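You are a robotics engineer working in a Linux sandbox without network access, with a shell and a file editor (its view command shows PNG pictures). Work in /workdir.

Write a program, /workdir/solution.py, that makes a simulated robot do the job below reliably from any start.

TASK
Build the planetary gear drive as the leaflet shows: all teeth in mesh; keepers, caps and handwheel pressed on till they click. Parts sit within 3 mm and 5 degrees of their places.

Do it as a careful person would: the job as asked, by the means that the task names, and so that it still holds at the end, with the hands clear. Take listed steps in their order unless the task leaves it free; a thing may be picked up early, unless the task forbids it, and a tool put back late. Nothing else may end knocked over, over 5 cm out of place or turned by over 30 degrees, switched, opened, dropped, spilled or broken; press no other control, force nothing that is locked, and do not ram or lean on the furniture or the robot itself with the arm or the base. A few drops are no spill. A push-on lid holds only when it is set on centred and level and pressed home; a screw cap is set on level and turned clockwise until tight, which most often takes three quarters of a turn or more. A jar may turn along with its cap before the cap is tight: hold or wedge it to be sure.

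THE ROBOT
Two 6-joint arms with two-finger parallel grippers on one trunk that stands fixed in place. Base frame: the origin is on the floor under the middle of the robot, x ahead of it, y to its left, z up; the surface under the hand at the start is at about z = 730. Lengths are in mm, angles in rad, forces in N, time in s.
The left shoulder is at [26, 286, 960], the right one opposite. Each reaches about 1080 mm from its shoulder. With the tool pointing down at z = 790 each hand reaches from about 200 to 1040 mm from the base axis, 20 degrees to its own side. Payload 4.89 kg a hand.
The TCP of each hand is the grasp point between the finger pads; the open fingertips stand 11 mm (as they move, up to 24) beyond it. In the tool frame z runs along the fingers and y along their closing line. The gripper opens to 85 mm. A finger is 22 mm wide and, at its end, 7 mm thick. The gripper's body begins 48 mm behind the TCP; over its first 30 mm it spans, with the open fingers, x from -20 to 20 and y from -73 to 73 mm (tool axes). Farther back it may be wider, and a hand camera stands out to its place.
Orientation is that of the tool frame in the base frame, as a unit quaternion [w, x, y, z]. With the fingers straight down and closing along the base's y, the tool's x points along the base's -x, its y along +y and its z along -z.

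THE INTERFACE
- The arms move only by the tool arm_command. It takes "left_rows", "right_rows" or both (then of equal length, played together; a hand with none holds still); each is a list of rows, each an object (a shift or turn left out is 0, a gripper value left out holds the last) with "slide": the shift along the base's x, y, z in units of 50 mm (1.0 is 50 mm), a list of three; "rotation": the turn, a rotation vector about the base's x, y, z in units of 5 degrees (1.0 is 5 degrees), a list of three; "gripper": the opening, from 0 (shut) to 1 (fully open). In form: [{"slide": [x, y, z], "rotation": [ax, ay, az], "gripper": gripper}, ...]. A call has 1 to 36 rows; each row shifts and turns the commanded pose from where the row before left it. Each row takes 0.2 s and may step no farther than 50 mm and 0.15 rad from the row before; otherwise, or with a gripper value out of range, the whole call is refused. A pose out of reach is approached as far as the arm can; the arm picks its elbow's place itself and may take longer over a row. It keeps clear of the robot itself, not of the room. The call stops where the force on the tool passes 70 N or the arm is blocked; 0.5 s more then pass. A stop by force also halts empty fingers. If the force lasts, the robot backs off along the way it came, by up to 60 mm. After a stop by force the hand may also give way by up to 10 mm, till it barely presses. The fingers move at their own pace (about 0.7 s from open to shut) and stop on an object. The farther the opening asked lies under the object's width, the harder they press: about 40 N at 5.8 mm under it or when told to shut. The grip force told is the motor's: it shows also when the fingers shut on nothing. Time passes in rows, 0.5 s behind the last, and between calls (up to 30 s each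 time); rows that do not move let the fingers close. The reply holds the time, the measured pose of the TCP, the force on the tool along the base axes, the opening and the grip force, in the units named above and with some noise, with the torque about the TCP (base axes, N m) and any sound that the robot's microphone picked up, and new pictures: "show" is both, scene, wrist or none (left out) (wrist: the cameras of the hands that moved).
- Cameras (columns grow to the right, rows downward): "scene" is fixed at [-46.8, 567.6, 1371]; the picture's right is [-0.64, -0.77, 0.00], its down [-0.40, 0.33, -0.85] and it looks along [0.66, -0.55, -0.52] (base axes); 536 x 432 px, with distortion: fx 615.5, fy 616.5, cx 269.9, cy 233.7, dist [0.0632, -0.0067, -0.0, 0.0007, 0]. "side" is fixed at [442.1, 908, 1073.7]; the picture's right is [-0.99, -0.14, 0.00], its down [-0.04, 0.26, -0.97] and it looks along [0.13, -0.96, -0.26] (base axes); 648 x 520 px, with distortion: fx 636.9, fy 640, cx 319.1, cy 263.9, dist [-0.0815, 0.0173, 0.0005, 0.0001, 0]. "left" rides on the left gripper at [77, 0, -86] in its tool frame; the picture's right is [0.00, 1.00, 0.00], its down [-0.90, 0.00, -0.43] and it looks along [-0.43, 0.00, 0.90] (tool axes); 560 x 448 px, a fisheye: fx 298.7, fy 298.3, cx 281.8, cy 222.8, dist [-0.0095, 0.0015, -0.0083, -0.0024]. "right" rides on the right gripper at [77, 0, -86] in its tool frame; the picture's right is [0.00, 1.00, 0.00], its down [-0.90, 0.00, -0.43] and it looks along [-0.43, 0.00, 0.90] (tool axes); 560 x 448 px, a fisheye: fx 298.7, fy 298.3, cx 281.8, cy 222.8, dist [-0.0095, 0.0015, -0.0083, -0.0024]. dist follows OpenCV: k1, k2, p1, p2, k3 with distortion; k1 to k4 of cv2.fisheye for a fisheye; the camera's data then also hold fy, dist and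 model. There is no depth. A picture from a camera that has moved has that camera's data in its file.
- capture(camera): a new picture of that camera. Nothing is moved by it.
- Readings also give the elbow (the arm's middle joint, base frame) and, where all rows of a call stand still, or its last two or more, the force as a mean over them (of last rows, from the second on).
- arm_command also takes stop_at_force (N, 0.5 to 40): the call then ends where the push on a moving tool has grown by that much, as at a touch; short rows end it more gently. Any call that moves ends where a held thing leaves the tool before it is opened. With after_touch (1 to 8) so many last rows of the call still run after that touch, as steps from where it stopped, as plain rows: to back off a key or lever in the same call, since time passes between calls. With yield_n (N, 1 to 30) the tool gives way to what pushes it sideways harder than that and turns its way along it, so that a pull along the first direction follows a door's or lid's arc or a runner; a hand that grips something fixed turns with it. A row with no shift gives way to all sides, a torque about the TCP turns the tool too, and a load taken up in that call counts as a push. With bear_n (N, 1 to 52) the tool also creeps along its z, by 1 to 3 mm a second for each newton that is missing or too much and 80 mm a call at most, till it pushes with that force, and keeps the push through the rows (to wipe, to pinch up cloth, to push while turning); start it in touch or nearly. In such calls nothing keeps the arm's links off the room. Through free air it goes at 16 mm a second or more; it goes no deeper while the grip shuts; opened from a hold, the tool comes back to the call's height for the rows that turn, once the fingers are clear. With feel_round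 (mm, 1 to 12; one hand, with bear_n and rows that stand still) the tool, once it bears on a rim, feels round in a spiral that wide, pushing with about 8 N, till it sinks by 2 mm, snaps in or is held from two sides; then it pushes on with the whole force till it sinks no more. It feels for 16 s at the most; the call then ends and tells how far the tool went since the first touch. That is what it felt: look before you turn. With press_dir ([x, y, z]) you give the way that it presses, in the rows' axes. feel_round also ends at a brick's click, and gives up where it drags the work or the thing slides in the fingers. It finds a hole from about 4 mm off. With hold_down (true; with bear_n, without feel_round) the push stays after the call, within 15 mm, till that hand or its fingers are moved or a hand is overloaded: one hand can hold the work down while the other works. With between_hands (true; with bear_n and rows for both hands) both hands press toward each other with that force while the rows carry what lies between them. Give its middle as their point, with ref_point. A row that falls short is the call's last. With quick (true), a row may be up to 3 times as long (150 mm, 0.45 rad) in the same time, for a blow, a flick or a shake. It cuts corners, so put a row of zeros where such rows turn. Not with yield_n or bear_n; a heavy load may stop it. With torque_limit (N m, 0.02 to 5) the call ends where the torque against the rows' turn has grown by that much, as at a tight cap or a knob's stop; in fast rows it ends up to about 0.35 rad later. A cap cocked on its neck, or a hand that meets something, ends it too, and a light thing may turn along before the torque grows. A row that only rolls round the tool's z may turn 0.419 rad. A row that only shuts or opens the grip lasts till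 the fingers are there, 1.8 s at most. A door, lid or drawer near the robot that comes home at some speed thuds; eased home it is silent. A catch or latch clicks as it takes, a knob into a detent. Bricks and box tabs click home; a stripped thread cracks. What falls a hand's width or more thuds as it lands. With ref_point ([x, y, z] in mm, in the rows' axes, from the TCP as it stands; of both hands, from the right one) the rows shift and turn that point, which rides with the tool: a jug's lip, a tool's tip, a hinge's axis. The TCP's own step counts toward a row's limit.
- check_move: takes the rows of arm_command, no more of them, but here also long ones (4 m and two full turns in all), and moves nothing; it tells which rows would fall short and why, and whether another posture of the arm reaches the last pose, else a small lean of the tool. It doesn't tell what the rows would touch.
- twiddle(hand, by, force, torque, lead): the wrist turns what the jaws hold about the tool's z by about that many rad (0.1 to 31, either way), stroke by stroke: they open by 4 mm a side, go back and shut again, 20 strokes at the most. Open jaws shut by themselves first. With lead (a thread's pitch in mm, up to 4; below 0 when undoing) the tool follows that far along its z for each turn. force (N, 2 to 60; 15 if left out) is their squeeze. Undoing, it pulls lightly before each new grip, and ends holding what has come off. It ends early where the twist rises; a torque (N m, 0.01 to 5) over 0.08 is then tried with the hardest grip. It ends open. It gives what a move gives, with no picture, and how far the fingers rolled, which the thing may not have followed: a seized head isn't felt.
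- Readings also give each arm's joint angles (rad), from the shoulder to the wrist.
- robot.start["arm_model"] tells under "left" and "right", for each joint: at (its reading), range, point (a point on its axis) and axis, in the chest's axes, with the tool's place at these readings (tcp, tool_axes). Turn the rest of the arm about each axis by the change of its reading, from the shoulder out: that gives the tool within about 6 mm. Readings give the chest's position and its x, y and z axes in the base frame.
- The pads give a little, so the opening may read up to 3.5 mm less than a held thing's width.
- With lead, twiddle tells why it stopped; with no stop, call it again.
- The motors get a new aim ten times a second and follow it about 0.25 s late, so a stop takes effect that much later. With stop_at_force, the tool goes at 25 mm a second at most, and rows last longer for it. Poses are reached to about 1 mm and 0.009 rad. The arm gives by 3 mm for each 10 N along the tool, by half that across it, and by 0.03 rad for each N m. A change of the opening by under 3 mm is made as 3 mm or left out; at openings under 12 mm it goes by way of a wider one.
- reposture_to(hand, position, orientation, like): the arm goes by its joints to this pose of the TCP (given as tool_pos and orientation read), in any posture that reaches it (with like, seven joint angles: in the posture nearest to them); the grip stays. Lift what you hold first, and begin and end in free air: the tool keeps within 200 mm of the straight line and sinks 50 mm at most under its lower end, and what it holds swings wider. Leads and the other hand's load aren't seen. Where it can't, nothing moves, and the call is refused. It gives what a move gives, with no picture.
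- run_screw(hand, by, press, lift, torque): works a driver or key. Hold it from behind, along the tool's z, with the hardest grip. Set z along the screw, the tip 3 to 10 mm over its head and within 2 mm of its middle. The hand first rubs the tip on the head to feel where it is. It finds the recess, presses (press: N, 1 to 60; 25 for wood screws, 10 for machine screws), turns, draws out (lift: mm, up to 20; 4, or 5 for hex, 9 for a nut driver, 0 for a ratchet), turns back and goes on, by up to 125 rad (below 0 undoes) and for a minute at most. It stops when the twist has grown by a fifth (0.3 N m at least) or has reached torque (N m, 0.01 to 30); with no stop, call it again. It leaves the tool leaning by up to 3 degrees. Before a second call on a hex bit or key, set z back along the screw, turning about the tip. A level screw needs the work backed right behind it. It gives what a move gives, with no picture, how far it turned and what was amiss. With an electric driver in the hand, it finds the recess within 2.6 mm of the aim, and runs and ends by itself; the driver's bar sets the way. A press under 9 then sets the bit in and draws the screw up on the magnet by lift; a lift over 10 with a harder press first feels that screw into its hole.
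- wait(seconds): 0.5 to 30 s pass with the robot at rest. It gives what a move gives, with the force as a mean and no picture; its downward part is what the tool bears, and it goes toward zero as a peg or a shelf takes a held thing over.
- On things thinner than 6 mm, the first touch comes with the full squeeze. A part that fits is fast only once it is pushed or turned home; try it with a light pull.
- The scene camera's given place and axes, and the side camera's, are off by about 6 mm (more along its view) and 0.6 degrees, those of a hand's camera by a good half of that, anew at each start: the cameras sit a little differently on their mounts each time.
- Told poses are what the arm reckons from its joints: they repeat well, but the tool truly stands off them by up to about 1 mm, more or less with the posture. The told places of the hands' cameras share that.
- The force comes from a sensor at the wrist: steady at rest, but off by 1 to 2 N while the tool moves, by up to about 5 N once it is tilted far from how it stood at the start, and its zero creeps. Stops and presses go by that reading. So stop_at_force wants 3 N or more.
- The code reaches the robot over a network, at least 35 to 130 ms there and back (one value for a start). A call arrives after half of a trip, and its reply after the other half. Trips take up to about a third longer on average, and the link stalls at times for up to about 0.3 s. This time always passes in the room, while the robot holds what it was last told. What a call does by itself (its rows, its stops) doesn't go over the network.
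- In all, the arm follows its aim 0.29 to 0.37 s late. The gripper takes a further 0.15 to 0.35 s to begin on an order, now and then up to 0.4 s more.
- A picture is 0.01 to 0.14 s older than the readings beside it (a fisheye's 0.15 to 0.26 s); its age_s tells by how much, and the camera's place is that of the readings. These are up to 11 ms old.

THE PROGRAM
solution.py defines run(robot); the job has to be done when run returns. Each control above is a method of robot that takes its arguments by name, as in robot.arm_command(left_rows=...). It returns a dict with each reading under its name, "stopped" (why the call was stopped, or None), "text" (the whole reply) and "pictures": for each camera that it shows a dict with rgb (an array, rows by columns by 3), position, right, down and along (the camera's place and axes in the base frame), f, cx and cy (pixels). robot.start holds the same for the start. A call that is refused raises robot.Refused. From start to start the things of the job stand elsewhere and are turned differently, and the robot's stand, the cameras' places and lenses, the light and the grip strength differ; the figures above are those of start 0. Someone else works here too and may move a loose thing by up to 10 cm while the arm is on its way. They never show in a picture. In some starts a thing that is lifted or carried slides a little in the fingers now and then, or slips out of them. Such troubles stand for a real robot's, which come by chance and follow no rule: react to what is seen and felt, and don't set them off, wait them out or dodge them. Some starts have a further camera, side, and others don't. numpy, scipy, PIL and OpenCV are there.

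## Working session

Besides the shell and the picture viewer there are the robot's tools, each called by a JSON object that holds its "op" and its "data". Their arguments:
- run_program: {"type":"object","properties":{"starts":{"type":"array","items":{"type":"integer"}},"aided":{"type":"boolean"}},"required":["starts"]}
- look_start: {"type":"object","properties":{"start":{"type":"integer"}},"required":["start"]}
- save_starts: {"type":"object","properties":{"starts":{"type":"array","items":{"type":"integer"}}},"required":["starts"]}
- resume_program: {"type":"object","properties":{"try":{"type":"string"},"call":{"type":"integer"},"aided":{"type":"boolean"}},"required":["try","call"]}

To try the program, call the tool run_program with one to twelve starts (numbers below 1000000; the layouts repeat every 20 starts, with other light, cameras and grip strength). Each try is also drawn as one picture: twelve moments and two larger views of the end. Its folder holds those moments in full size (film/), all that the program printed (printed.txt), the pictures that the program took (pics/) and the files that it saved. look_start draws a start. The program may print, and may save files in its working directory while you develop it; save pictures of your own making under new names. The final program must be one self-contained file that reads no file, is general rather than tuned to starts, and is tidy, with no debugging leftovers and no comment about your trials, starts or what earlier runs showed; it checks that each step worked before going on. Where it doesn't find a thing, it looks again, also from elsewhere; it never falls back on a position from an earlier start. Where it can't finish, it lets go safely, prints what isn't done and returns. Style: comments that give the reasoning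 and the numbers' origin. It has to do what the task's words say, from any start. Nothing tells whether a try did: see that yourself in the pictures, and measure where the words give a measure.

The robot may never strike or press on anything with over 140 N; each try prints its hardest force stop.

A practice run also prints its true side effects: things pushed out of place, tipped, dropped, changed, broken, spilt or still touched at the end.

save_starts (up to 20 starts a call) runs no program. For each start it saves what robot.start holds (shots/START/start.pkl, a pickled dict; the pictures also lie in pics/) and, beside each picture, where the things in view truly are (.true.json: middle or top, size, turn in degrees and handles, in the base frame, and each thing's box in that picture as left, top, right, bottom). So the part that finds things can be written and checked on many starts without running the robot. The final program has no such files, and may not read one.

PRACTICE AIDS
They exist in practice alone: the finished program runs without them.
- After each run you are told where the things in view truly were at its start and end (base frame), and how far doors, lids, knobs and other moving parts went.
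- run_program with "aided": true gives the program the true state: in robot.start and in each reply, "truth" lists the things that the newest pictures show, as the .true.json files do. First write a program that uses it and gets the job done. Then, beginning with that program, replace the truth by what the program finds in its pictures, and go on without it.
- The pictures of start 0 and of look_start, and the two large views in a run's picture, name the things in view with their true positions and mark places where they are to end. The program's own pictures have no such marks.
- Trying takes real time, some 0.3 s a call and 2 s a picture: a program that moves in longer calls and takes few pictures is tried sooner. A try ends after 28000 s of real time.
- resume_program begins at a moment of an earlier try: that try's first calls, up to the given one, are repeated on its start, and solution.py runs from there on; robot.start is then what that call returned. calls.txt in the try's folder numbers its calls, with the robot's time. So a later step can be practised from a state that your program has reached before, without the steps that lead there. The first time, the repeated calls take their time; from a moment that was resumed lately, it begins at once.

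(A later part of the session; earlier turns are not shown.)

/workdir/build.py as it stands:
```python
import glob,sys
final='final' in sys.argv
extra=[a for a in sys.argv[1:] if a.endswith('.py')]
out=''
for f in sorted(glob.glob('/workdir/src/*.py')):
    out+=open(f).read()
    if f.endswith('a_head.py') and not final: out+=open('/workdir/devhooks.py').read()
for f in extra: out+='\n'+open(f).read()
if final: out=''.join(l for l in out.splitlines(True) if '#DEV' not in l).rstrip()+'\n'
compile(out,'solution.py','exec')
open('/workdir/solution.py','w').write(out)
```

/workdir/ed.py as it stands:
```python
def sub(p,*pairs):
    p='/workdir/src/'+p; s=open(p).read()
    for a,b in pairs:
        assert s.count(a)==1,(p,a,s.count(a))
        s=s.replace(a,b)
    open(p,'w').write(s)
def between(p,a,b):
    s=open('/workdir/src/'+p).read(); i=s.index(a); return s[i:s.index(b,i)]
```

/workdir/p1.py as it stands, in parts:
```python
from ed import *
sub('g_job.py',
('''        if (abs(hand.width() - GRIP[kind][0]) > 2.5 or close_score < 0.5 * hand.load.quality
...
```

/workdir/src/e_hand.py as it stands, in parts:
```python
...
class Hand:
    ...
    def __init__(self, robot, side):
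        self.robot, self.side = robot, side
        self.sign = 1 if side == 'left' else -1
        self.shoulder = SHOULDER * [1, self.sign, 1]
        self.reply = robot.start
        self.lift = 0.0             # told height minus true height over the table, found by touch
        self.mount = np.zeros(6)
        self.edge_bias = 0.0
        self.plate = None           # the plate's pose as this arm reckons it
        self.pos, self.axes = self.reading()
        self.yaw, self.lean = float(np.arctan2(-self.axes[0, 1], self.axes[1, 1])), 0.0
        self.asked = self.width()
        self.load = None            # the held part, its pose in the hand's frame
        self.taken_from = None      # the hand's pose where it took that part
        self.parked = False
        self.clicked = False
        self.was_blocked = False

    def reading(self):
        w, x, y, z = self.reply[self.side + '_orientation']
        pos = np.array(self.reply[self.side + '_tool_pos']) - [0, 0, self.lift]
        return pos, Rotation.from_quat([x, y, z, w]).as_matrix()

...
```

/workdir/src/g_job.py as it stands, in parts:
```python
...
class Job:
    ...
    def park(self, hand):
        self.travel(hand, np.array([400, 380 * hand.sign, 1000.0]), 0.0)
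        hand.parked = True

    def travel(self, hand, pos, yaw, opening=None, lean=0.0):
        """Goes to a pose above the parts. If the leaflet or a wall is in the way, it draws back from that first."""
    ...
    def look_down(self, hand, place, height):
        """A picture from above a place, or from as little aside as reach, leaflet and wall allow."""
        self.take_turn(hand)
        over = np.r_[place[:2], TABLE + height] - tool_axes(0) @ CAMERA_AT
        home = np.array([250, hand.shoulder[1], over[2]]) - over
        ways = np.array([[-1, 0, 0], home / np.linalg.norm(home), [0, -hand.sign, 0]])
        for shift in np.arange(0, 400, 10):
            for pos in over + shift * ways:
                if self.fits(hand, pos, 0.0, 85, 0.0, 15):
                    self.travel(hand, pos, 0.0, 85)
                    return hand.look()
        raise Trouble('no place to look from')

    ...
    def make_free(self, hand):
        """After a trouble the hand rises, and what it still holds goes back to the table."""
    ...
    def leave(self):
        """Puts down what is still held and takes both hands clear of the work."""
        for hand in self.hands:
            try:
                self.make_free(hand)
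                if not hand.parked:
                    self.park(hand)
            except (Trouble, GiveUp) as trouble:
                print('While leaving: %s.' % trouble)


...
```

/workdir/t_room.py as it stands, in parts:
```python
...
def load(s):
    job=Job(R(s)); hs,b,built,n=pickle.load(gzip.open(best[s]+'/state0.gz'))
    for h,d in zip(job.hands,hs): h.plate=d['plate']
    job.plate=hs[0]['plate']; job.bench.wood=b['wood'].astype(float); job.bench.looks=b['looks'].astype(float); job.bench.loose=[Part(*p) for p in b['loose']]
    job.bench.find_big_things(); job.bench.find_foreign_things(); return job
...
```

```bash
cd /workdir && ls runs/026_start43 && ls runs/026_start43/pics | sed -n 36,60p | tr '\n' ' ' && sed -n 100,125p runs/026_start43/calls.txt | cut -c1-200
```

```text
calls.txt
film
film.png
pics
printed.txt
solution.py
049_right.png 052_right.json 052_right.png 054_right.json 054_right.png 057_right.json 057_right.png 060_right.json 060_right.png 062_right.json 062_right.png 065_right.json 065_right.png 067_right.json 067_right.png 070_right.json 070_right.png 073_right.json 073_right.png 075_right.json 075_right.png 078_right.json 078_right.png 080_right.json 080_right.png 100 203.5 s arm_command
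101 204.5 s arm_command
102 205.7 s arm_command
103 209.3 s arm_command
104 210.8 s arm_command
105 211.8 s arm_command
106 213.6 s arm_command
107 215.4 s arm_command
108 217.3 s arm_command
109 218.3 s arm_command
110 220.5 s arm_command
111 221.6 s arm_command
112 224.2 s arm_command
113 225.2 s arm_command
114 227.0 s arm_command
115 228.0 s arm_command
116 229.9 s arm_command
117 230.9 s arm_command
118 232.8 s arm_command
119 233.9 s arm_command
120 238.2 s arm_command
121 239.2 s arm_command
122 242.2 s arm_command
123 243.3 s arm_command
124 244.4 s arm_command
125 248.0 s arm_command
```

View /workdir/runs/026_start43/film.png

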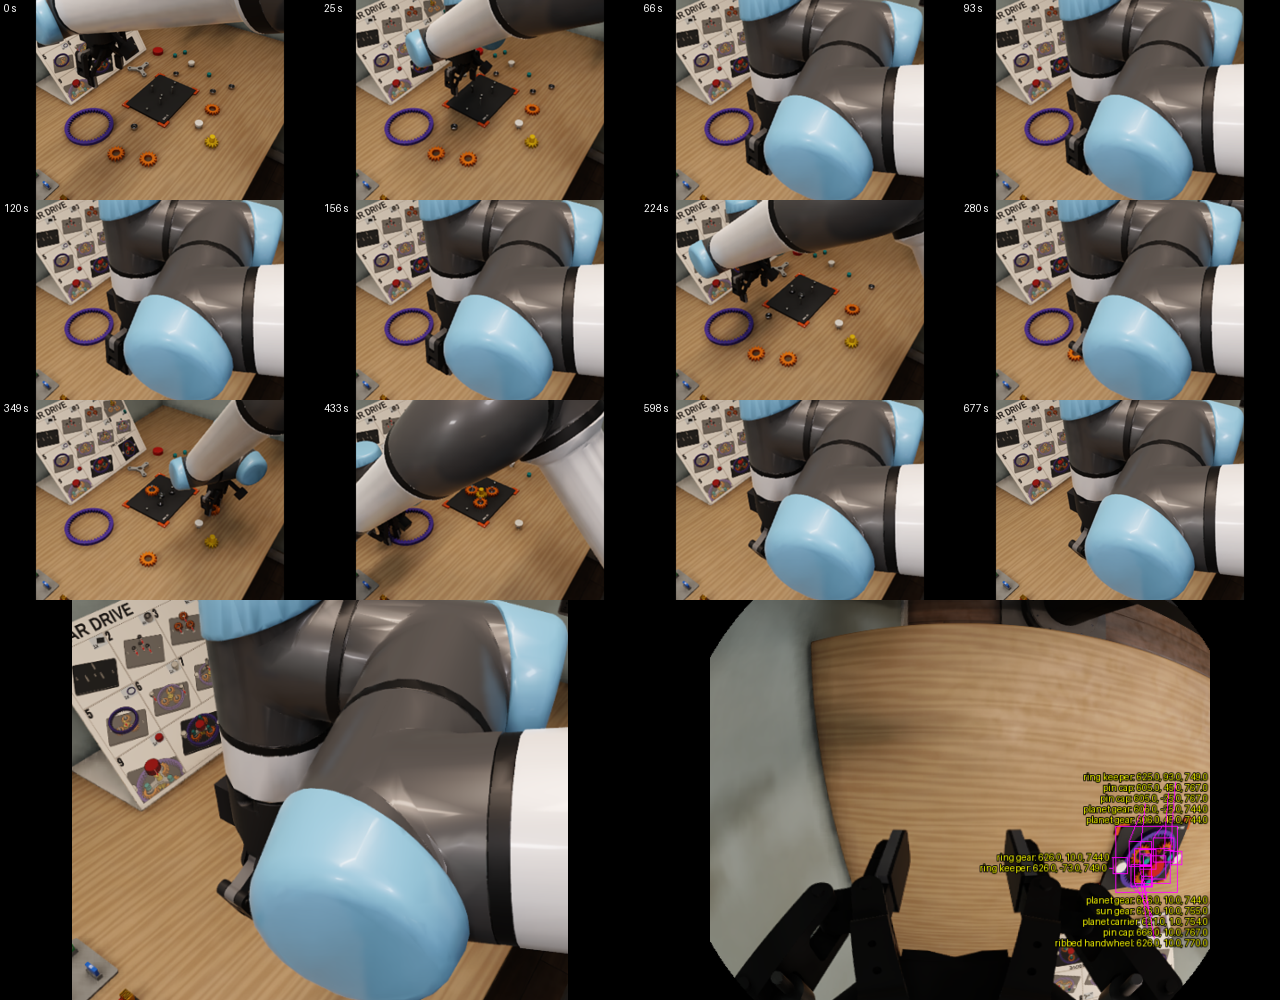

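```bash
cd /workdir && ls runs/026_start43/pics/*.png | xargs -n1 basename | sed -n 36,50p | tr '\n' ' '; python3 - <<'EOF'
import glob,cv2,numpy as np,os
fs=sorted(glob.glob('/workdir/runs/026_start43/pics/*.png'))
sel=[f for f in fs if 88<=int(os.path.basename(f)[:3])<=112][:8]
ims=[]
for f in sel:
    im=cv2.imread(f); im=cv2.resize(im,(420,336)); cv2.putText(im,os.path.basename(f),(5,20),0,0.6,(0,255,255),2); ims.append(im)
while len(ims)%4: ims.append(0*ims[0])
cv2.imwrite('/workdir/v/a.png',np.vstack([np.hstack(ims[i:i+4]) for i in range(0,len(ims),4)]))
EOF
```

```text
103_right.png 106_right.png 110_right.png 114_right.png 121_right.png 125_left.png 127_left.png 132_left.png 136_left.png 138_left.png 141_left.png 143_left.png 145_left.png 147_left.png 150_left.png 
```

View /workdir/v/a.png

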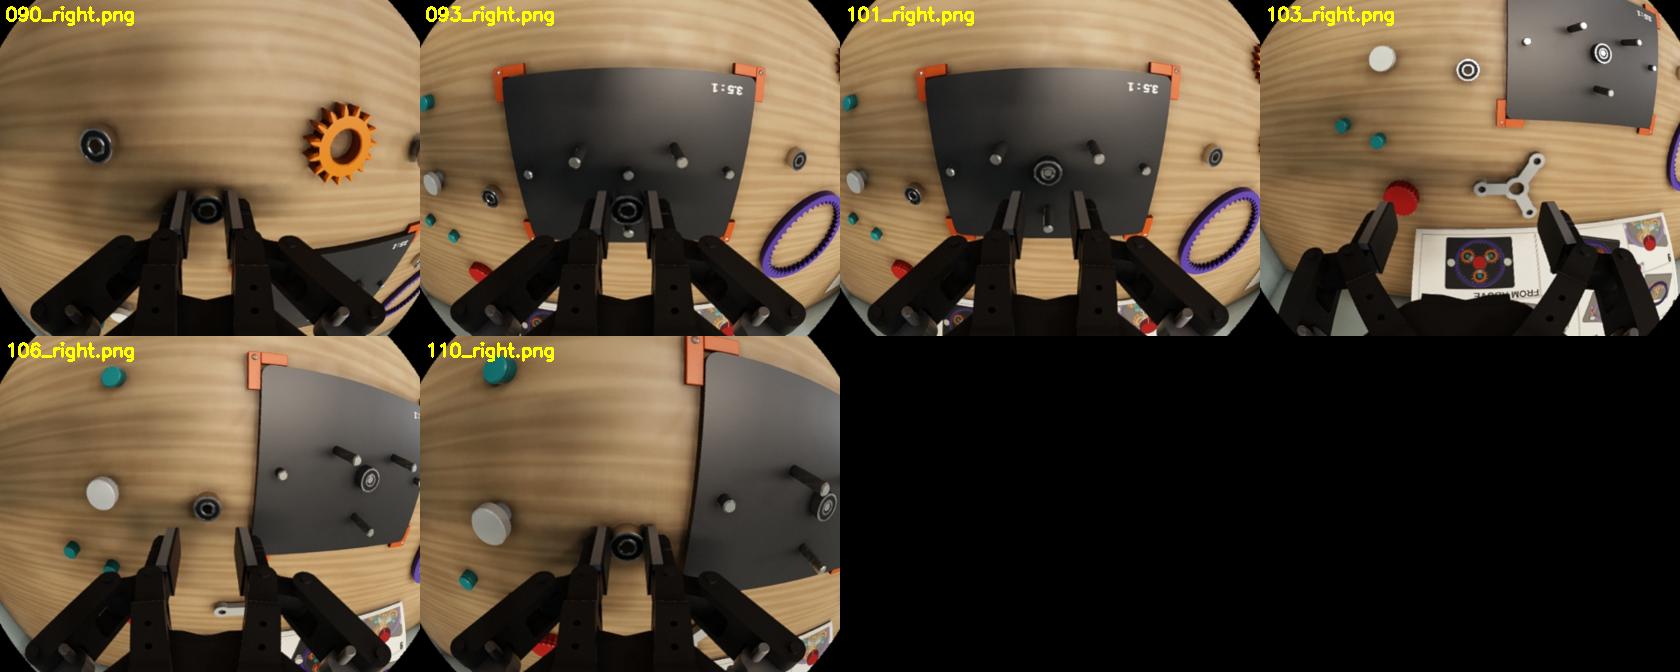

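```bash
cd /workdir && cat > sheet.py <<'EOF'
import glob,cv2,numpy as np,os,sys
run,a,b=sys.argv[1],int(sys.argv[2]),int(sys.argv[3])
fs=sorted(glob.glob('/workdir/runs/%s/pics/*.png'%run))
sel=[f for f in fs if a<=int(os.path.basename(f)[:3])<=b][:12]
ims=[]
for f in sel:
    im=cv2.imread(f); im=cv2.resize(im,(350,280)); cv2.putText(im,os.path.basename(f),(5,20),0,0.6,(0,255,255),2); ims.append(im)
while len(ims)%4: ims.append(0*ims[0])
cv2.imwrite('/workdir/v/a.png',np.vstack([np.hstack(ims[i:i+4]) for i in range(0,len(ims),4)]))
EOF
python3 sheet.py 026_start43 125 147
```

```text
(no output)
```

View /workdir/v/a.png

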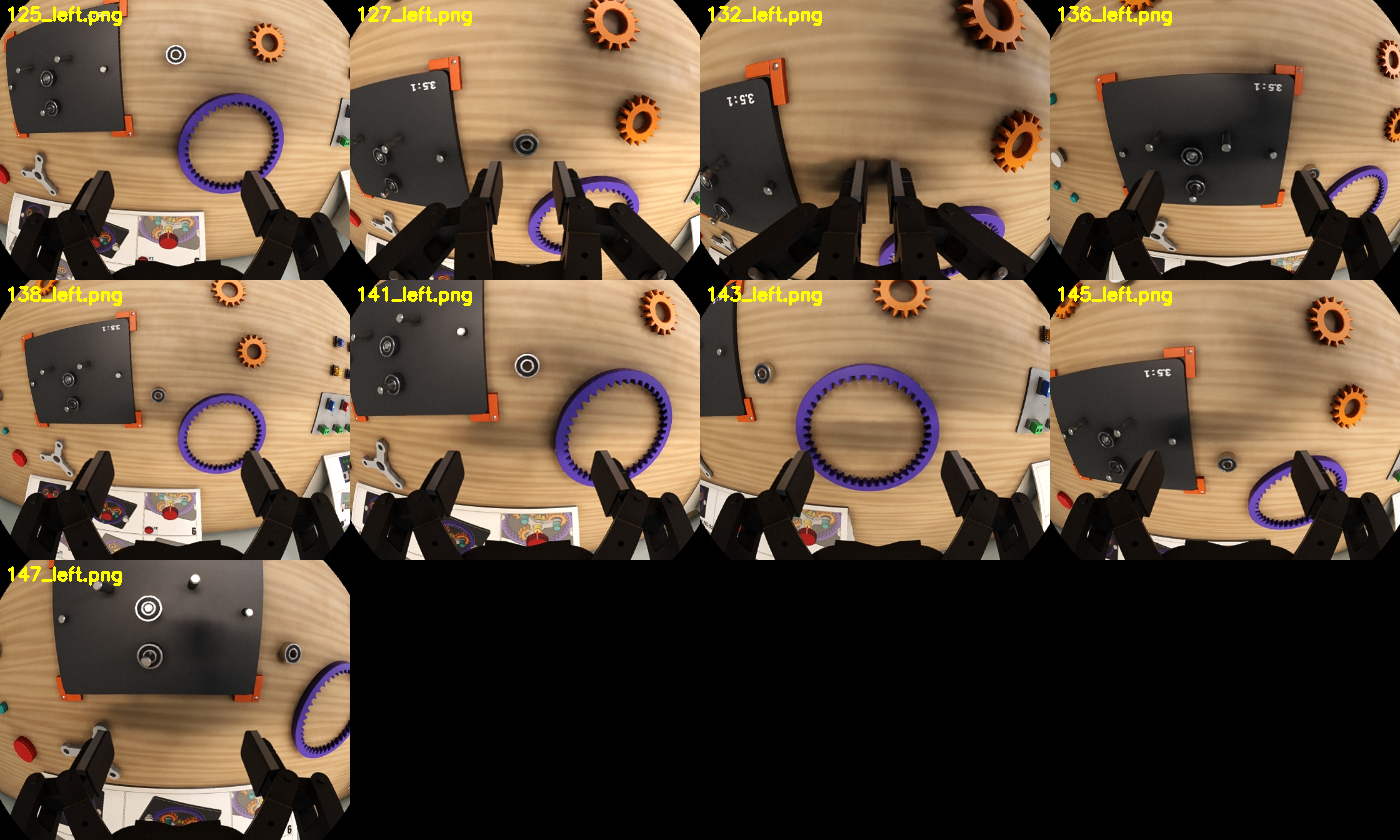

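```bash
cd /workdir && cat > /tmp/e3.py <<'EOF'
import sys; sys.path.insert(0,'/workdir')
from ed import *
sub('g_job.py',
('''        """Puts down what is still held and takes both hands clear of the work."""
        for hand in self.hands:
            try:
                self.make_free(hand)
                if not hand.parked:
                    self.park(hand)
            except (Trouble, GiveUp) as trouble:
                print('While leaving: %s.' % trouble)
''','''        """Puts down what is still held and takes the hands back to where they began, the one that is out first."""
        try:
            for hand in sorted(self.hands, key=lambda hand: hand.parked):
                self.make_free(hand)
                self.travel(hand, hand.home, 0.0)
        except (Trouble, GiveUp) as trouble:
            print('While leaving: %s.' % trouble)
'''),
('''        home = np.array([250, hand.shoulder[1], over[2]]) - over
        ways = np.array([[-1, 0, 0], home / np.linalg.norm(home), [0, -hand.sign, 0]])
''','''        inward = np.array([250, hand.shoulder[1], over[2]]) - over
        ways = np.array([[-1, 0, 0], inward / np.linalg.norm(inward), [0, -hand.sign, 0]])
'''))
sub('e_hand.py',
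('''        self.pos, self.axes = self.reading()
''','''        self.pos, self.axes = self.reading()
        self.home = self.pos.copy()
'''))
EOF
python3 /tmp/e3.py && python3 build.py final && python3 /tmp/unused.py && python3 - <<'EOF'
import pickle,glob,numpy as np
for f in sorted(glob.glob('/workdir/shots/*/start.pkl'),key=lambda f:int(f.split('/')[-2]))[:20]:
    s=pickle.load(open(f,'rb')); print(f.split('/')[-2], np.round(s['left_tool_pos']), np.round(s['right_tool_pos']), np.round(s['left_orientation'],1), np.round(s['right_orientation'],1))
EOF
```

```text
never read: ['_', '__init__', 'run']
undefined: []
0 [ 537.  161. 1058.] [ 550. -366. 1014.] [0. 0. 1. 0.] [0. 0. 1. 0.]
1 [632. 293. 984.] [ 614. -372. 1015.] [ 0. -0.  1.  0.] [ 0. -0.  1. -0.]
2 [601. 224. 991.] [ 664. -357. 1002.] [0. 0. 1. 0.] [ 0. -0.  1. -0.]
3 [565. 189. 993.] [ 577. -359. 1070.] [0. 0. 1. 0.] [0. 0. 1. 0.]
4 [ 540.  154. 1032.] [ 607. -406.  970.] [ 0. -0.  1.  0.] [ 0. -0.  1.  0.]
5 [ 557.   58. 1025.] [ 512. -441.  980.] [ 0. -0.  1.  0.] [0. 0. 1. 0.]
6 [531. 179. 972.] [ 711. -322. 1003.] [0. 0. 1. 0.] [ 0. -0.  1.  0.]
7 [ 558.   53. 1027.] [ 582. -417. 1040.] [0. 0. 1. 0.] [0. 0. 1. 0.]
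8 [ 546.  126. 1049.] [ 613. -336.  996.] [ 0. -0.  1. -0.] [0. 0. 1. 0.]
9 [ 549.  108. 1041.] [ 560. -394.  980.] [-0.  0.  1.  0.] [0. 0. 1. 0.]
10 [ 619.  142. 1024.] [ 501. -343.  972.] [ 0. -0.  1.  0.] [0. 0. 1. 0.]
11 [641.  35. 986.] [ 405. -388. 1042.] [0. 0. 1. 0.] [-0.  0.  1.  0.]
12 [ 544.  132. 1062.] [ 541. -350. 1022.] [0. 0. 1. 0.] [0. 0. 1. 0.]
13 [640. 118. 992.] [ 610. -387.  971.] [0. 0. 1. 0.] [0. 0. 1. 0.]
14 [541. 144. 979.] [ 519. -367. 1023.] [0. 0. 1. 0.] [0. 0. 1. 0.]
15 [669. 259. 986.] [ 609. -346. 1026.] [ 0. -0.  1.  0.] [0. 0. 1. 0.]
16 [ 618.  159. 1003.] [ 534. -429.  997.] [ 0. -0.  1.  0.] [-0. -0.  1.  0.]
17 [ 640.  135. 1050.] [ 601. -393. 1018.] [0. 0. 1. 0.] [0. 0. 1. 0.]
18 [ 554.   86. 1024.] [ 579. -498. 1028.] [0. 0. 1. 0.] [0. 0. 1. 0.]
19 [ 556.   69. 1040.] [ 378. -414. 1041.] [0. 0. 1. 0.] [0. 0. 1. 0.]
```

{"op": "run_program", "data": {"starts": [50,51,52,53,54,55,56,57,58,59]}}

```text
start 50: the program ran to its end; ended at 651 s after 355 calls; force stops 0; side effects: none; picture: runs/027_start50/film.png
truly, at the start (base frame, mm): ball bearing middle [883.0, -69.0, 735.0], turned -127.0 degrees; ball bearing middle [480.0, -333.0, 735.0], turned -142.0 degrees; ball bearing middle [481.0, -75.0, 735.0], turned 17.0 degrees; ball bearing middle [671.0, -343.0, 735.0], turned 36.0 degrees; planet gear middle [695.0, 235.0, 736.0], turned 146.0 degrees; planet gear middle [595.0, 39.0, 736.0], turned -143.0 degrees; planet gear middle [682.0, 99.0, 736.0], turned -156.0 degrees; sun gear middle [886.0, -147.0, 747.0], turned -158.0 degrees; ring gear middle [866.0, 125.0, 736.0], turned -90.0 degrees; planet carrier middle [824.0, -266.0, 735.0], turned 1.0 degrees; pin cap middle [902.0,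 -244.0, 736.0], turned 51.0 degrees; pin cap middle [571.0, -498.0, 736.0], turned 77.0 degrees; pin cap middle [631.0, -435.0, 736.0], turned -35.0 degrees; ribbed handwheel middle [761.0, -492.0, 738.0], turned 14.0 degrees; ring keeper middle [752.0, 55.0, 740.0], turned 99.0 degrees; ring keeper middle [923.0, -339.0, 740.0], turned 140.0 degrees
truly, at the end (base frame, mm): ball bearing middle [705.0, -125.0, 743.0], turned -117.0 degrees; ball bearing middle [725.0, -90.0, 743.0], turned -145.0 degrees; ball bearing middle [766.0, -90.0, 743.0], turned 18.0 degrees; ball bearing middle [705.0, -55.0, 743.0], turned 25.0 degrees; planet gear middle [766.0, -90.0, 744.0], turned 144.0 degrees; planet gear middle [705.0, -126.0, 744.0], turned -120.0 degrees; planet gear middle [705.0, -55.0, 744.0], turned -168.0 degrees; sun gear middle [725.0, -90.0, 755.0], turned -150.0 degrees; ring gear middle [726.0, -90.0, 744.0], turned -60.0 degrees; planet carrier middle [720.0, -82.0, 754.0], turned 30.0 degrees; pin cap middle [705.0, -55.0, 767.0], turned 51.0 degrees; pin cap middle [705.0, -125.0, 767.0], turned 77.0 degrees; pin cap middle [766.0, -90.0, 767.0], turned -35.0 degrees; ribbed handwheel middle [725.0, -90.0, 770.0], turned 13.0 degrees; ring keeper middle [725.0, -7.0, 749.0], turned 99.0 degrees; ring keeper middle [725.0, -173.0, 749.0], turned 140.0 degrees
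Step 1: the fingers closed to 13 mm on the bearing.
The drive is built.

start 51: the program ran to its end; ended at 661 s after 349 calls; force stops 0; side effects: none; picture: runs/027_start51/film.png
truly, at the start (base frame, mm): ball bearing middle [813.0, -283.0, 735.0], turned -147.0 degrees; ball bearing middle [741.0, -212.0, 735.0], turned -21.0 degrees; ball bearing middle [698.0, -134.0, 735.0], turned 90.0 degrees; ball bearing middle [495.0, -115.0, 735.0], turned -60.0 degrees; planet gear middle [638.0, 336.0, 736.0], turned 119.0 degrees; planet gear middle [630.0, 221.0, 736.0], turned 135.0 degrees; planet gear middle [393.0, 141.0, 736.0], turned 142.0 degrees; sun gear middle [801.0, 45.0, 747.0], turned -141.0 degrees; ring gear middle [776.0, 306.0, 736.0], turned 0.0 degrees; planet carrier middle [778.0, -129.0, 735.0], turned 9.0 degrees; pin cap middle [563.0, -234.0, 736.0], turned -106.0 degrees; pin cap middle [520.0, 0.0, 736.0], turned -83.0 degrees; pin cap middle [747.0, -385.0, 736.0], turned 48.0 degrees; ribbed handwheel middle [726.0, -311.0, 738.0], turned -93.0 degrees; ring keeper middle [609.0, -154.0, 740.0], turned 37.0 degrees; ring keeper middle [427.0, -394.0, 740.0], turned -85.0 degrees
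truly, at the end (base frame, mm): ball bearing middle [606.0, -25.0, 743.0], turned -137.0 degrees; ball bearing middle [605.0, 45.0, 743.0], turned -63.0 degrees; ball bearing middle [666.0, 10.0, 743.0], turned 141.0 degrees; ball bearing middle [626.0, 10.0, 743.0], turned -59.0 degrees; planet gear middle [605.0, -25.0, 744.0], turned 144.0 degrees; planet gear middle [605.0, 45.0, 744.0], turned 120.0 degrees; planet gear middle [666.0, 10.0, 744.0], turned 144.0 degrees; sun gear middle [626.0, 10.0, 755.0], turned -150.0 degrees; ring gear middle [626.0, 10.0, 744.0], turned -26.0 degrees; planet carrier middle [621.0, 19.0, 754.0], turned 30.0 degrees; pin cap middle [666.0, 10.0, 767.0], turned -107.0 degrees; pin cap middle [605.0, -25.0, 767.0], turned -83.0 degrees; pin cap middle [605.0, 45.0, 767.0], turned 48.0 degrees; ribbed handwheel middle [626.0, 10.0, 770.0], turned -92.0 degrees; ring keeper middle [625.0, 93.0, 749.0], turned 37.0 degrees; ring keeper middle [626.0, -73.0, 749.0], turned -84.0 degrees
Step 3: the bearing is no longer where it was seen.
The drive is built.

start 52: the program ran to its end; ended at 736 s after 393 calls; force stops 0; side effects: none; picture: runs/027_start52/film.png
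truly, at the start (base frame, mm): ball bearing middle [498.0, -294.0, 735.0], turned -102.0 degrees; ball bearing middle [755.0, -190.0, 735.0], turned -170.0 degrees; ball bearing middle [389.0, -226.0, 735.0], turned -68.0 degrees; ball bearing middle [585.0, -161.0, 735.0], turned 98.0 degrees; planet gear middle [441.0, 21.0, 736.0], turned 103.0 degrees; planet gear middle [448.0, 210.0, 736.0], turned -140.0 degrees; planet gear middle [545.0, 231.0, 736.0], turned -52.0 degrees; sun gear middle [487.0, 373.0, 747.0], turned -93.0 degrees; ring gear middle [705.0, 247.0, 736.0], turned -86.0 degrees; planet carrier middle [735.0, -277.0, 735.0], turned -13.0 degrees; pin cap middle [547.0, -359.0, 736.0], turned 148.0 degrees; pin cap middle [440.0, -104.0, 736.0], turned 94.0 degrees; pin cap middle [764.0, -9.0, 736.0], turned -59.0 degrees; ribbed handwheel middle [721.0, 60.0, 738.0], turned -143.0 degrees; ring keeper middle [486.0, -211.0, 740.0], turned -93.0 degrees; ring keeper middle [726.0, -59.0, 740.0], turned -5.0 degrees
truly, at the end (base frame, mm): ball bearing middle [575.0, 10.0, 743.0], turned -101.0 degrees; ball bearing middle [555.0, -26.0, 743.0], turned -159.0 degrees; ball bearing middle [555.0, 45.0, 743.0], turned -78.0 degrees; ball bearing middle [616.0, 10.0, 743.0], turned 99.0 degrees; planet gear middle [617.0, 10.0, 744.0], turned 96.0 degrees; planet gear middle [555.0, -26.0, 744.0], turned -121.0 degrees; planet gear middle [555.0, 45.0, 744.0], turned -74.0 degrees; sun gear middle [575.0, 10.0, 755.0], turned -88.0 degrees; ring gear middle [576.0, 10.0, 744.0], turned -112.0 degrees; planet carrier middle [571.0, 18.0, 754.0], turned 30.0 degrees; pin cap middle [555.0, 45.0, 767.0], turned 148.0 degrees; pin cap middle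 [555.0, -25.0, 767.0], turned 94.0 degrees; pin cap middle [616.0, 10.0, 767.0], turned -60.0 degrees; ribbed handwheel middle [575.0, 10.0, 770.0], turned -137.0 degrees; ring keeper middle [575.0, 93.0, 749.0], turned -93.0 degrees; ring keeper middle [576.0, -73.0, 749.0], turned -6.0 degrees
Step 4: the right arm: stopped in row 4 (right hand): the held thing left the tool; the commanded pose is now the measured one.
Step 7: the planet slid in the fingers.
The drive is built.

start 53: the program ran to its end; ended at 653 s after 359 calls; force stops 0; side effects: none; picture: runs/027_start53/film.png
truly, at the start (base frame, mm): ball bearing middle [618.0, -189.0, 735.0], turned 110.0 degrees; ball bearing middle [427.0, -319.0, 735.0], turned -34.0 degrees; ball bearing middle [520.0, -299.0, 735.0], turned -60.0 degrees; ball bearing middle [598.0, -241.0, 735.0], turned 150.0 degrees; planet gear middle [576.0, 178.0, 736.0], turned -84.0 degrees; planet gear middle [337.0, 141.0, 736.0], turned 9.0 degrees; planet gear middle [500.0, 247.0, 736.0], turned 25.0 degrees; sun gear middle [431.0, 48.0, 747.0], turned 150.0 degrees; ring gear middle [704.0, 238.0, 736.0], turned 96.0 degrees; planet carrier middle [670.0, -349.0, 735.0], turned -53.0 degrees; pin cap middle [427.0, -126.0, 736.0], turned 38.0 degrees; pin cap middle [814.0, -49.0, 736.0], turned -82.0 degrees; pin cap middle [615.0, -129.0, 736.0], turned -24.0 degrees; ribbed handwheel middle [784.0, 23.0, 738.0], turned -86.0 degrees; ring keeper middle [510.0, 56.0, 740.0], turned 90.0 degrees; ring keeper middle [743.0, -110.0, 740.0], turned -71.0 degrees
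truly, at the end (base frame, mm): ball bearing middle [606.0, 45.0, 743.0], turned 100.0 degrees; ball bearing middle [605.0, -25.0, 743.0], turned -26.0 degrees; ball bearing middle [626.0, 10.0, 743.0], turned -60.0 degrees; ball bearing middle [666.0, 10.0, 743.0], turned 150.0 degrees; planet gear middle [606.0, -25.0, 744.0], turned -48.0 degrees; planet gear middle [667.0, 10.0, 744.0], turned 0.0 degrees; planet gear middle [606.0, 45.0, 744.0], turned -1.0 degrees; sun gear middle [626.0, 10.0, 755.0], turned 151.0 degrees; ring gear middle [627.0, 10.0, 744.0], turned 68.0 degrees; planet carrier middle [636.0, 10.0, 754.0], turned -90.0 degrees; pin cap middle [666.0, 10.0, 767.0], turned 38.0 degrees; pin cap middle [605.0, -25.0, 767.0], turned -81.0 degrees; pin cap middle [605.0, 46.0, 767.0], turned -23.0 degrees; ribbed handwheel middle [626.0, 10.0, 770.0], turned -93.0 degrees; ring keeper middle [625.0, -73.0, 749.0], turned 90.0 degrees; ring keeper middle [625.0, 93.0, 749.0], turned -71.0 degrees
Step 6: the fingers closed to 40 mm on the planet.
The drive is built.

start 54: the program ran to its end; ended at 657 s after 348 calls; force stops 0; side effects: none; picture: runs/027_start54/film.png
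truly, at the start (base frame, mm): ball bearing middle [463.0, -27.0, 735.0], turned -77.0 degrees; ball bearing middle [800.0, -167.0, 735.0], turned -106.0 degrees; ball bearing middle [635.0, -237.0, 735.0], turned 179.0 degrees; ball bearing middle [549.0, -151.0, 735.0], turned -159.0 degrees; planet gear middle [549.0, 262.0, 736.0], turned -107.0 degrees; planet gear middle [397.0, 83.0, 736.0], turned 32.0 degrees; planet gear middle [503.0, 39.0, 736.0], turned 98.0 degrees; sun gear middle [700.0, 354.0, 747.0], turned -19.0 degrees; ring gear middle [690.0, 215.0, 736.0], turned 2.0 degrees; planet carrier middle [745.0, -260.0, 735.0], turned -81.0 degrees; pin cap middle [463.0, -162.0, 736.0], turned 45.0 degrees; pin cap middle [634.0, -170.0, 736.0], turned 84.0 degrees; pin cap middle [543.0, -288.0, 736.0], turned 114.0 degrees; ribbed handwheel middle [607.0, -309.0, 738.0], turned -121.0 degrees; ring keeper middle [419.0, -88.0, 740.0], turned 106.0 degrees; ring keeper middle [773.0, -67.0, 740.0], turned -72.0 degrees
truly, at the end (base frame, mm): ball bearing middle [626.0, 10.0, 743.0], turned -77.0 degrees; ball bearing middle [605.0, -25.0, 743.0], turned -96.0 degrees; ball bearing middle [666.0, 10.0, 743.0], turned -161.0 degrees; ball bearing middle [606.0, 45.0, 743.0], turned -169.0 degrees; planet gear middle [666.0, 9.0, 744.0], turned -97.0 degrees; planet gear middle [606.0, -25.0, 744.0], turned 47.0 degrees; planet gear middle [606.0, 45.0, 744.0], turned 72.0 degrees; sun gear middle [626.0, 9.0, 755.0], turned -30.0 degrees; ring gear middle [626.0, 9.0, 744.0], turned -26.0 degrees; planet carrier middle [635.0, 10.0, 754.0], turned -90.0 degrees; pin cap middle [605.0, 45.0, 767.0], turned 45.0 degrees; pin cap middle [666.0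, 10.0, 767.0], turned 84.0 degrees; pin cap middle [605.0, -25.0, 767.0], turned 114.0 degrees; ribbed handwheel middle [626.0, 9.0, 770.0], turned -123.0 degrees; ring keeper middle [625.0, 93.0, 749.0], turned 105.0 degrees; ring keeper middle [625.0, -73.0, 749.0], turned -73.0 degrees
Step 2: the bearing is no longer where it was seen.
The drive is built.

start 55: the program ran to its end; ended at 632 s after 334 calls; force stops 0; side effects: none; picture: runs/027_start55/film.png
truly, at the start (base frame, mm): ball bearing middle [461.0, -162.0, 735.0], turned 43.0 degrees; ball bearing middle [759.0, -95.0, 735.0], turned -138.0 degrees; ball bearing middle [442.0, -337.0, 735.0], turned -46.0 degrees; ball bearing middle [431.0, -43.0, 735.0], turned 130.0 degrees; planet gear middle [374.0, 271.0, 736.0], turned 36.0 degrees; planet gear middle [471.0, 144.0, 736.0], turned 161.0 degrees; planet gear middle [587.0, 149.0, 736.0], turned -31.0 degrees; sun gear middle [710.0, 24.0, 747.0], turned -40.0 degrees; ring gear middle [716.0, 175.0, 736.0], turned -90.0 degrees; planet carrier middle [732.0, -334.0, 735.0], turned -171.0 degrees; pin cap middle [305.0, -16.0, 736.0], turned 146.0 degrees; pin cap middle [442.0, 82.0, 736.0], turned 63.0 degrees; pin cap middle [705.0, -75.0, 736.0], turned -114.0 degrees; ribbed handwheel middle [617.0, -388.0, 738.0], turned 115.0 degrees; ring keeper middle [657.0, -179.0, 740.0], turned -111.0 degrees; ring keeper middle [412.0, 33.0, 740.0], turned -5.0 degrees
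truly, at the end (base frame, mm): ball bearing middle [575.0, -41.0, 743.0], turned 42.0 degrees; ball bearing middle [555.0, -75.0, 743.0], turned -128.0 degrees; ball bearing middle [616.0, -40.0, 743.0], turned -45.0 degrees; ball bearing middle [555.0, -5.0, 743.0], turned 120.0 degrees; planet gear middle [616.0, -40.0, 744.0], turned 48.0 degrees; planet gear middle [555.0, -5.0, 744.0], turned 144.0 degrees; planet gear middle [556.0, -75.0, 744.0], turned 0.0 degrees; sun gear middle [575.0, -41.0, 755.0], turned -29.0 degrees; ring gear middle [576.0, -40.0, 744.0], turned -60.0 degrees; planet carrier middle [571.0, -49.0, 754.0], turned 150.0 degrees; pin cap middle [555.0, -75.0, 767.0], turned 146.0 degrees; pin cap middle [555.0, -5.0, 767.0], turned 64.0 degrees; pin cap middle [616.0, -40.0, 767.0], turned -115.0 degrees; ribbed handwheel middle [575.0, -41.0, 770.0], turned 119.0 degrees; ring keeper middle [575.0, 43.0, 749.0], turned -61.0 degrees; ring keeper middle [575.0, -123.0, 749.0], turned -6.0 degrees
The drive is built.

start 56: the program ran to its end; ended at 657 s after 336 calls; force stops 0; side effects: none; picture: runs/027_start56/film.png
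truly, at the start (base frame, mm): ball bearing middle [527.0, -259.0, 735.0], turned 151.0 degrees; ball bearing middle [629.0, -203.0, 735.0], turned 158.0 degrees; ball bearing middle [764.0, -208.0, 735.0], turned 82.0 degrees; ball bearing middle [508.0, -145.0, 735.0], turned 132.0 degrees; planet gear middle [619.0, 118.0, 736.0], turned -81.0 degrees; planet gear middle [465.0, 1.0, 736.0], turned -180.0 degrees; planet gear middle [534.0, -2.0, 736.0], turned 176.0 degrees; sun gear middle [548.0, 182.0, 747.0], turned -24.0 degrees; ring gear middle [798.0, 239.0, 736.0], turned 1.0 degrees; planet carrier middle [819.0, -325.0, 735.0], turned -79.0 degrees; pin cap middle [819.0, -197.0, 736.0], turned -152.0 degrees; pin cap middle [787.0, -52.0, 736.0], turned -146.0 degrees; pin cap middle [564.0, -89.0, 736.0], turned -35.0 degrees; ribbed handwheel middle [619.0, -278.0, 738.0], turned 1.0 degrees; ring keeper middle [572.0, -335.0, 740.0], turned -157.0 degrees; ring keeper middle [836.0, -124.0, 740.0], turned 80.0 degrees
truly, at the end (base frame, mm): ball bearing middle [716.0, -40.0, 743.0], turned 151.0 degrees; ball bearing middle [656.0, -74.0, 743.0], turned 168.0 degrees; ball bearing middle [655.0, -4.0, 743.0], turned 73.0 degrees; ball bearing middle [676.0, -39.0, 743.0], turned 127.0 degrees; planet gear middle [716.0, -40.0, 744.0], turned -97.0 degrees; planet gear middle [655.0, -75.0, 744.0], turned -169.0 degrees; planet gear middle [655.0, -4.0, 744.0], turned 144.0 degrees; sun gear middle [675.0, -39.0, 755.0], turned -30.0 degrees; ring gear middle [676.0, -40.0, 744.0], turned -26.0 degrees; planet carrier middle [686.0, -39.0, 754.0], turned -90.0 degrees; pin cap middle [655.0, -75.0, 767.0], turned -152.0 degrees; pin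 cap middle [716.0, -40.0, 767.0], turned -146.0 degrees; pin cap middle [655.0, -4.0, 767.0], turned -35.0 degrees; ribbed handwheel middle [675.0, -39.0, 770.0], turned -3.0 degrees; ring keeper middle [675.0, 43.0, 749.0], turned -157.0 degrees; ring keeper middle [675.0, -123.0, 749.0], turned 79.0 degrees
The drive is built.

start 57: the program ran to its end; ended at 655 s after 359 calls; force stops 0; side effects: none; picture: runs/027_start57/film.png
truly, at the start (base frame, mm): ball bearing middle [633.0, -156.0, 735.0], turned -110.0 degrees; ball bearing middle [514.0, 37.0, 735.0], turned 32.0 degrees; ball bearing middle [504.0, -65.0, 735.0], turned 81.0 degrees; ball bearing middle [534.0, -304.0, 735.0], turned -45.0 degrees; planet gear middle [849.0, 18.0, 736.0], turned -103.0 degrees; planet gear middle [598.0, 289.0, 736.0], turned -86.0 degrees; planet gear middle [451.0, 177.0, 736.0], turned -131.0 degrees; sun gear middle [595.0, 372.0, 747.0], turned -176.0 degrees; ring gear middle [793.0, 226.0, 736.0], turned -96.0 degrees; planet carrier middle [744.0, -305.0, 735.0], turned -92.0 degrees; pin cap middle [562.0, -187.0, 736.0], turned -96.0 degrees; pin cap middle [507.0, -364.0, 736.0], turned 173.0 degrees; pin cap middle [467.0, -95.0, 736.0], turned 5.0 degrees; ribbed handwheel middle [581.0, -246.0, 738.0], turned -80.0 degrees; ring keeper middle [794.0, -126.0, 740.0], turned 72.0 degrees; ring keeper middle [651.0, -249.0, 740.0], turned -117.0 degrees
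truly, at the end (base frame, mm): ball bearing middle [655.0, -25.0, 743.0], turned -100.0 degrees; ball bearing middle [716.0, 10.0, 743.0], turned 32.0 degrees; ball bearing middle [655.0, 45.0, 743.0], turned 74.0 degrees; ball bearing middle [675.0, 10.0, 743.0], turned -52.0 degrees; planet gear middle [655.0, 45.0, 744.0], turned -120.0 degrees; planet gear middle [716.0, 10.0, 744.0], turned -96.0 degrees; planet gear middle [655.0, -25.0, 744.0], turned -96.0 degrees; sun gear middle [676.0, 10.0, 755.0], turned -179.0 degrees; ring gear middle [675.0, 10.0, 744.0], turned -120.0 degrees; planet carrier middle [685.0, 10.0, 754.0], turned -90.0 degrees; pin cap middle [716.0, 11.0, 767.0], turned -96.0 degrees; pin cap middle [655.0, -25.0, 767.0], turned 173.0 degrees; pin cap middle [655.0, 45.0, 767.0], turned 9.0 degrees; ribbed handwheel middle [676.0, 10.0, 770.0], turned -76.0 degrees; ring keeper middle [675.0, 93.0, 749.0], turned 73.0 degrees; ring keeper middle [675.0, -73.0, 749.0], turned -117.0 degrees
Step 12: the right arm: stopped in row 7 (right hand): the held thing left the tool; the commanded pose is now the measured one.
The drive is built.

start 58: the program ran to its end; ended at 711 s after 391 calls; force stops 0; side effects: none; picture: runs/027_start58/film.png
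truly, at the start (base frame, mm): ball bearing middle [374.0, -18.0, 735.0], turned -47.0 degrees; ball bearing middle [486.0, -231.0, 735.0], turned 107.0 degrees; ball bearing middle [529.0, -183.0, 735.0], turned 86.0 degrees; ball bearing middle [706.0, -195.0, 735.0], turned -130.0 degrees; planet gear middle [299.0, 57.0, 736.0], turned -147.0 degrees; planet gear middle [461.0, 130.0, 736.0], turned -73.0 degrees; planet gear middle [706.0, -57.0, 736.0], turned -155.0 degrees; sun gear middle [651.0, 101.0, 747.0], turned -80.0 degrees; ring gear middle [674.0, 222.0, 736.0], turned -95.0 degrees; planet carrier middle [710.0, -319.0, 735.0], turned -157.0 degrees; pin cap middle [505.0, -353.0, 736.0], turned 173.0 degrees; pin cap middle [537.0, -407.0, 736.0], turned -138.0 degrees; pin cap middle [668.0, -415.0, 736.0], turned 59.0 degrees; ribbed handwheel middle [597.0, -231.0, 738.0], turned -142.0 degrees; ring keeper middle [575.0, -455.0, 740.0], turned -158.0 degrees; ring keeper middle [366.0, -126.0, 740.0], turned -126.0 degrees
truly, at the end (base frame, mm): ball bearing middle [555.0, -5.0, 743.0], turned -57.0 degrees; ball bearing middle [575.0, -41.0, 743.0], turned 107.0 degrees; ball bearing middle [616.0, -40.0, 743.0], turned 86.0 degrees; ball bearing middle [555.0, -75.0, 743.0], turned -119.0 degrees; planet gear middle [555.0, -76.0, 744.0], turned -120.0 degrees; planet gear middle [555.0, -6.0, 744.0], turned -97.0 degrees; planet gear middle [616.0, -41.0, 744.0], turned -145.0 degrees; sun gear middle [575.0, -41.0, 755.0], turned -90.0 degrees; ring gear middle [576.0, -40.0, 744.0], turned -120.0 degrees; planet carrier middle [571.0, -49.0, 754.0], turned 150.0 degrees; pin cap middle [616.0, -40.0, 767.0], turned -118.0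 degrees; pin cap middle [555.0, -75.0, 767.0], turned -138.0 degrees; pin cap middle [555.0, -5.0, 767.0], turned 59.0 degrees; ribbed handwheel middle [575.0, -41.0, 770.0], turned -137.0 degrees; ring keeper middle [575.0, -123.0, 749.0], turned -158.0 degrees; ring keeper middle [575.0, 43.0, 749.0], turned -126.0 degrees
Step 13: the right arm: stopped in row 3 (right hand): the held thing left the tool; the commanded pose is now the measured one.
The drive is built.

start 59: the program ran to its end; ended at 642 s after 338 calls; force stops 0; side effects: none; picture: runs/027_start59/film.png
truly, at the start (base frame, mm): ball bearing middle [320.0, -299.0, 735.0], turned 49.0 degrees; ball bearing middle [719.0, -105.0, 735.0], turned -159.0 degrees; ball bearing middle [548.0, -361.0, 735.0], turned -131.0 degrees; ball bearing middle [585.0, -221.0, 735.0], turned 49.0 degrees; planet gear middle [513.0, 343.0, 736.0], turned -37.0 degrees; planet gear middle [307.0, 86.0, 736.0], turned -37.0 degrees; planet gear middle [398.0, -55.0, 736.0], turned -40.0 degrees; sun gear middle [469.0, 213.0, 747.0], turned 47.0 degrees; ring gear middle [703.0, 208.0, 736.0], turned -83.0 degrees; planet carrier middle [727.0, -319.0, 735.0], turned 64.0 degrees; pin cap middle [714.0, -205.0, 736.0], turned 92.0 degrees; pin cap middle [683.0, 12.0, 736.0], turned 167.0 degrees; pin cap middle [491.0, -182.0, 736.0], turned 111.0 degrees; ribbed handwheel middle [542.0, -298.0, 738.0], turned 174.0 degrees; ring keeper middle [752.0, -40.0, 740.0], turned -102.0 degrees; ring keeper middle [458.0, -270.0, 740.0], turned 133.0 degrees
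truly, at the end (base frame, mm): ball bearing middle [576.0, -40.0, 743.0], turned 50.0 degrees; ball bearing middle [555.0, -75.0, 743.0], turned -149.0 degrees; ball bearing middle [555.0, -5.0, 743.0], turned -141.0 degrees; ball bearing middle [616.0, -40.0, 743.0], turned 51.0 degrees; planet gear middle [617.0, -40.0, 744.0], turned -48.0 degrees; planet gear middle [555.0, -6.0, 744.0], turned -73.0 degrees; planet gear middle [556.0, -75.0, 744.0], turned -26.0 degrees; sun gear middle [576.0, -40.0, 755.0], turned 62.0 degrees; ring gear middle [575.0, -40.0, 744.0], turned -112.0 degrees; planet carrier middle [571.0, -32.0, 754.0], turned 30.0 degrees; pin cap middle [555.0, -75.0, 767.0], turned 92.0 degrees; pin cap middle [555.0, -5.0, 767.0], turned 167.0 degrees; pin cap middle [616.0, -40.0, 767.0], turned 71.0 degrees; ribbed handwheel middle [576.0, -40.0, 770.0], turned 179.0 degrees; ring keeper middle [576.0, -123.0, 749.0], turned -102.0 degrees; ring keeper middle [575.0, 43.0, 749.0], turned 133.0 degrees
The drive is built.
```

```bash
cd /workdir && cp solution.py keep/final_027.py && rm -rf keep/src_027 && cp -r src keep/src_027 && ls runs/027_start52/film && python3 - <<'EOF'
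import cv2,numpy as np,glob
ims=[]
for s in range(50,60):
    f=sorted(glob.glob('/workdir/runs/027_start%d/pics/*.png'%s))[-1]
    im=cv2.imread(f)[20:330,110:450]; im=cv2.resize(im,(306,279)); cv2.putText(im,str(s),(5,20),0,0.7,(0,255,255),2); ims.append(im)
cv2.imwrite('/workdir/v/a.png',np.vstack([np.hstack(ims[:5]),np.hstack(ims[5:])]))
EOF
```

```text
00_0s.png
01_24s.png
02_64s.png
03_90s.png
04_121s.png
05_175s.png
06_221s.png
07_313s.png
08_389s.png
09_486s.png
10_669s.png
11_736s.png
```

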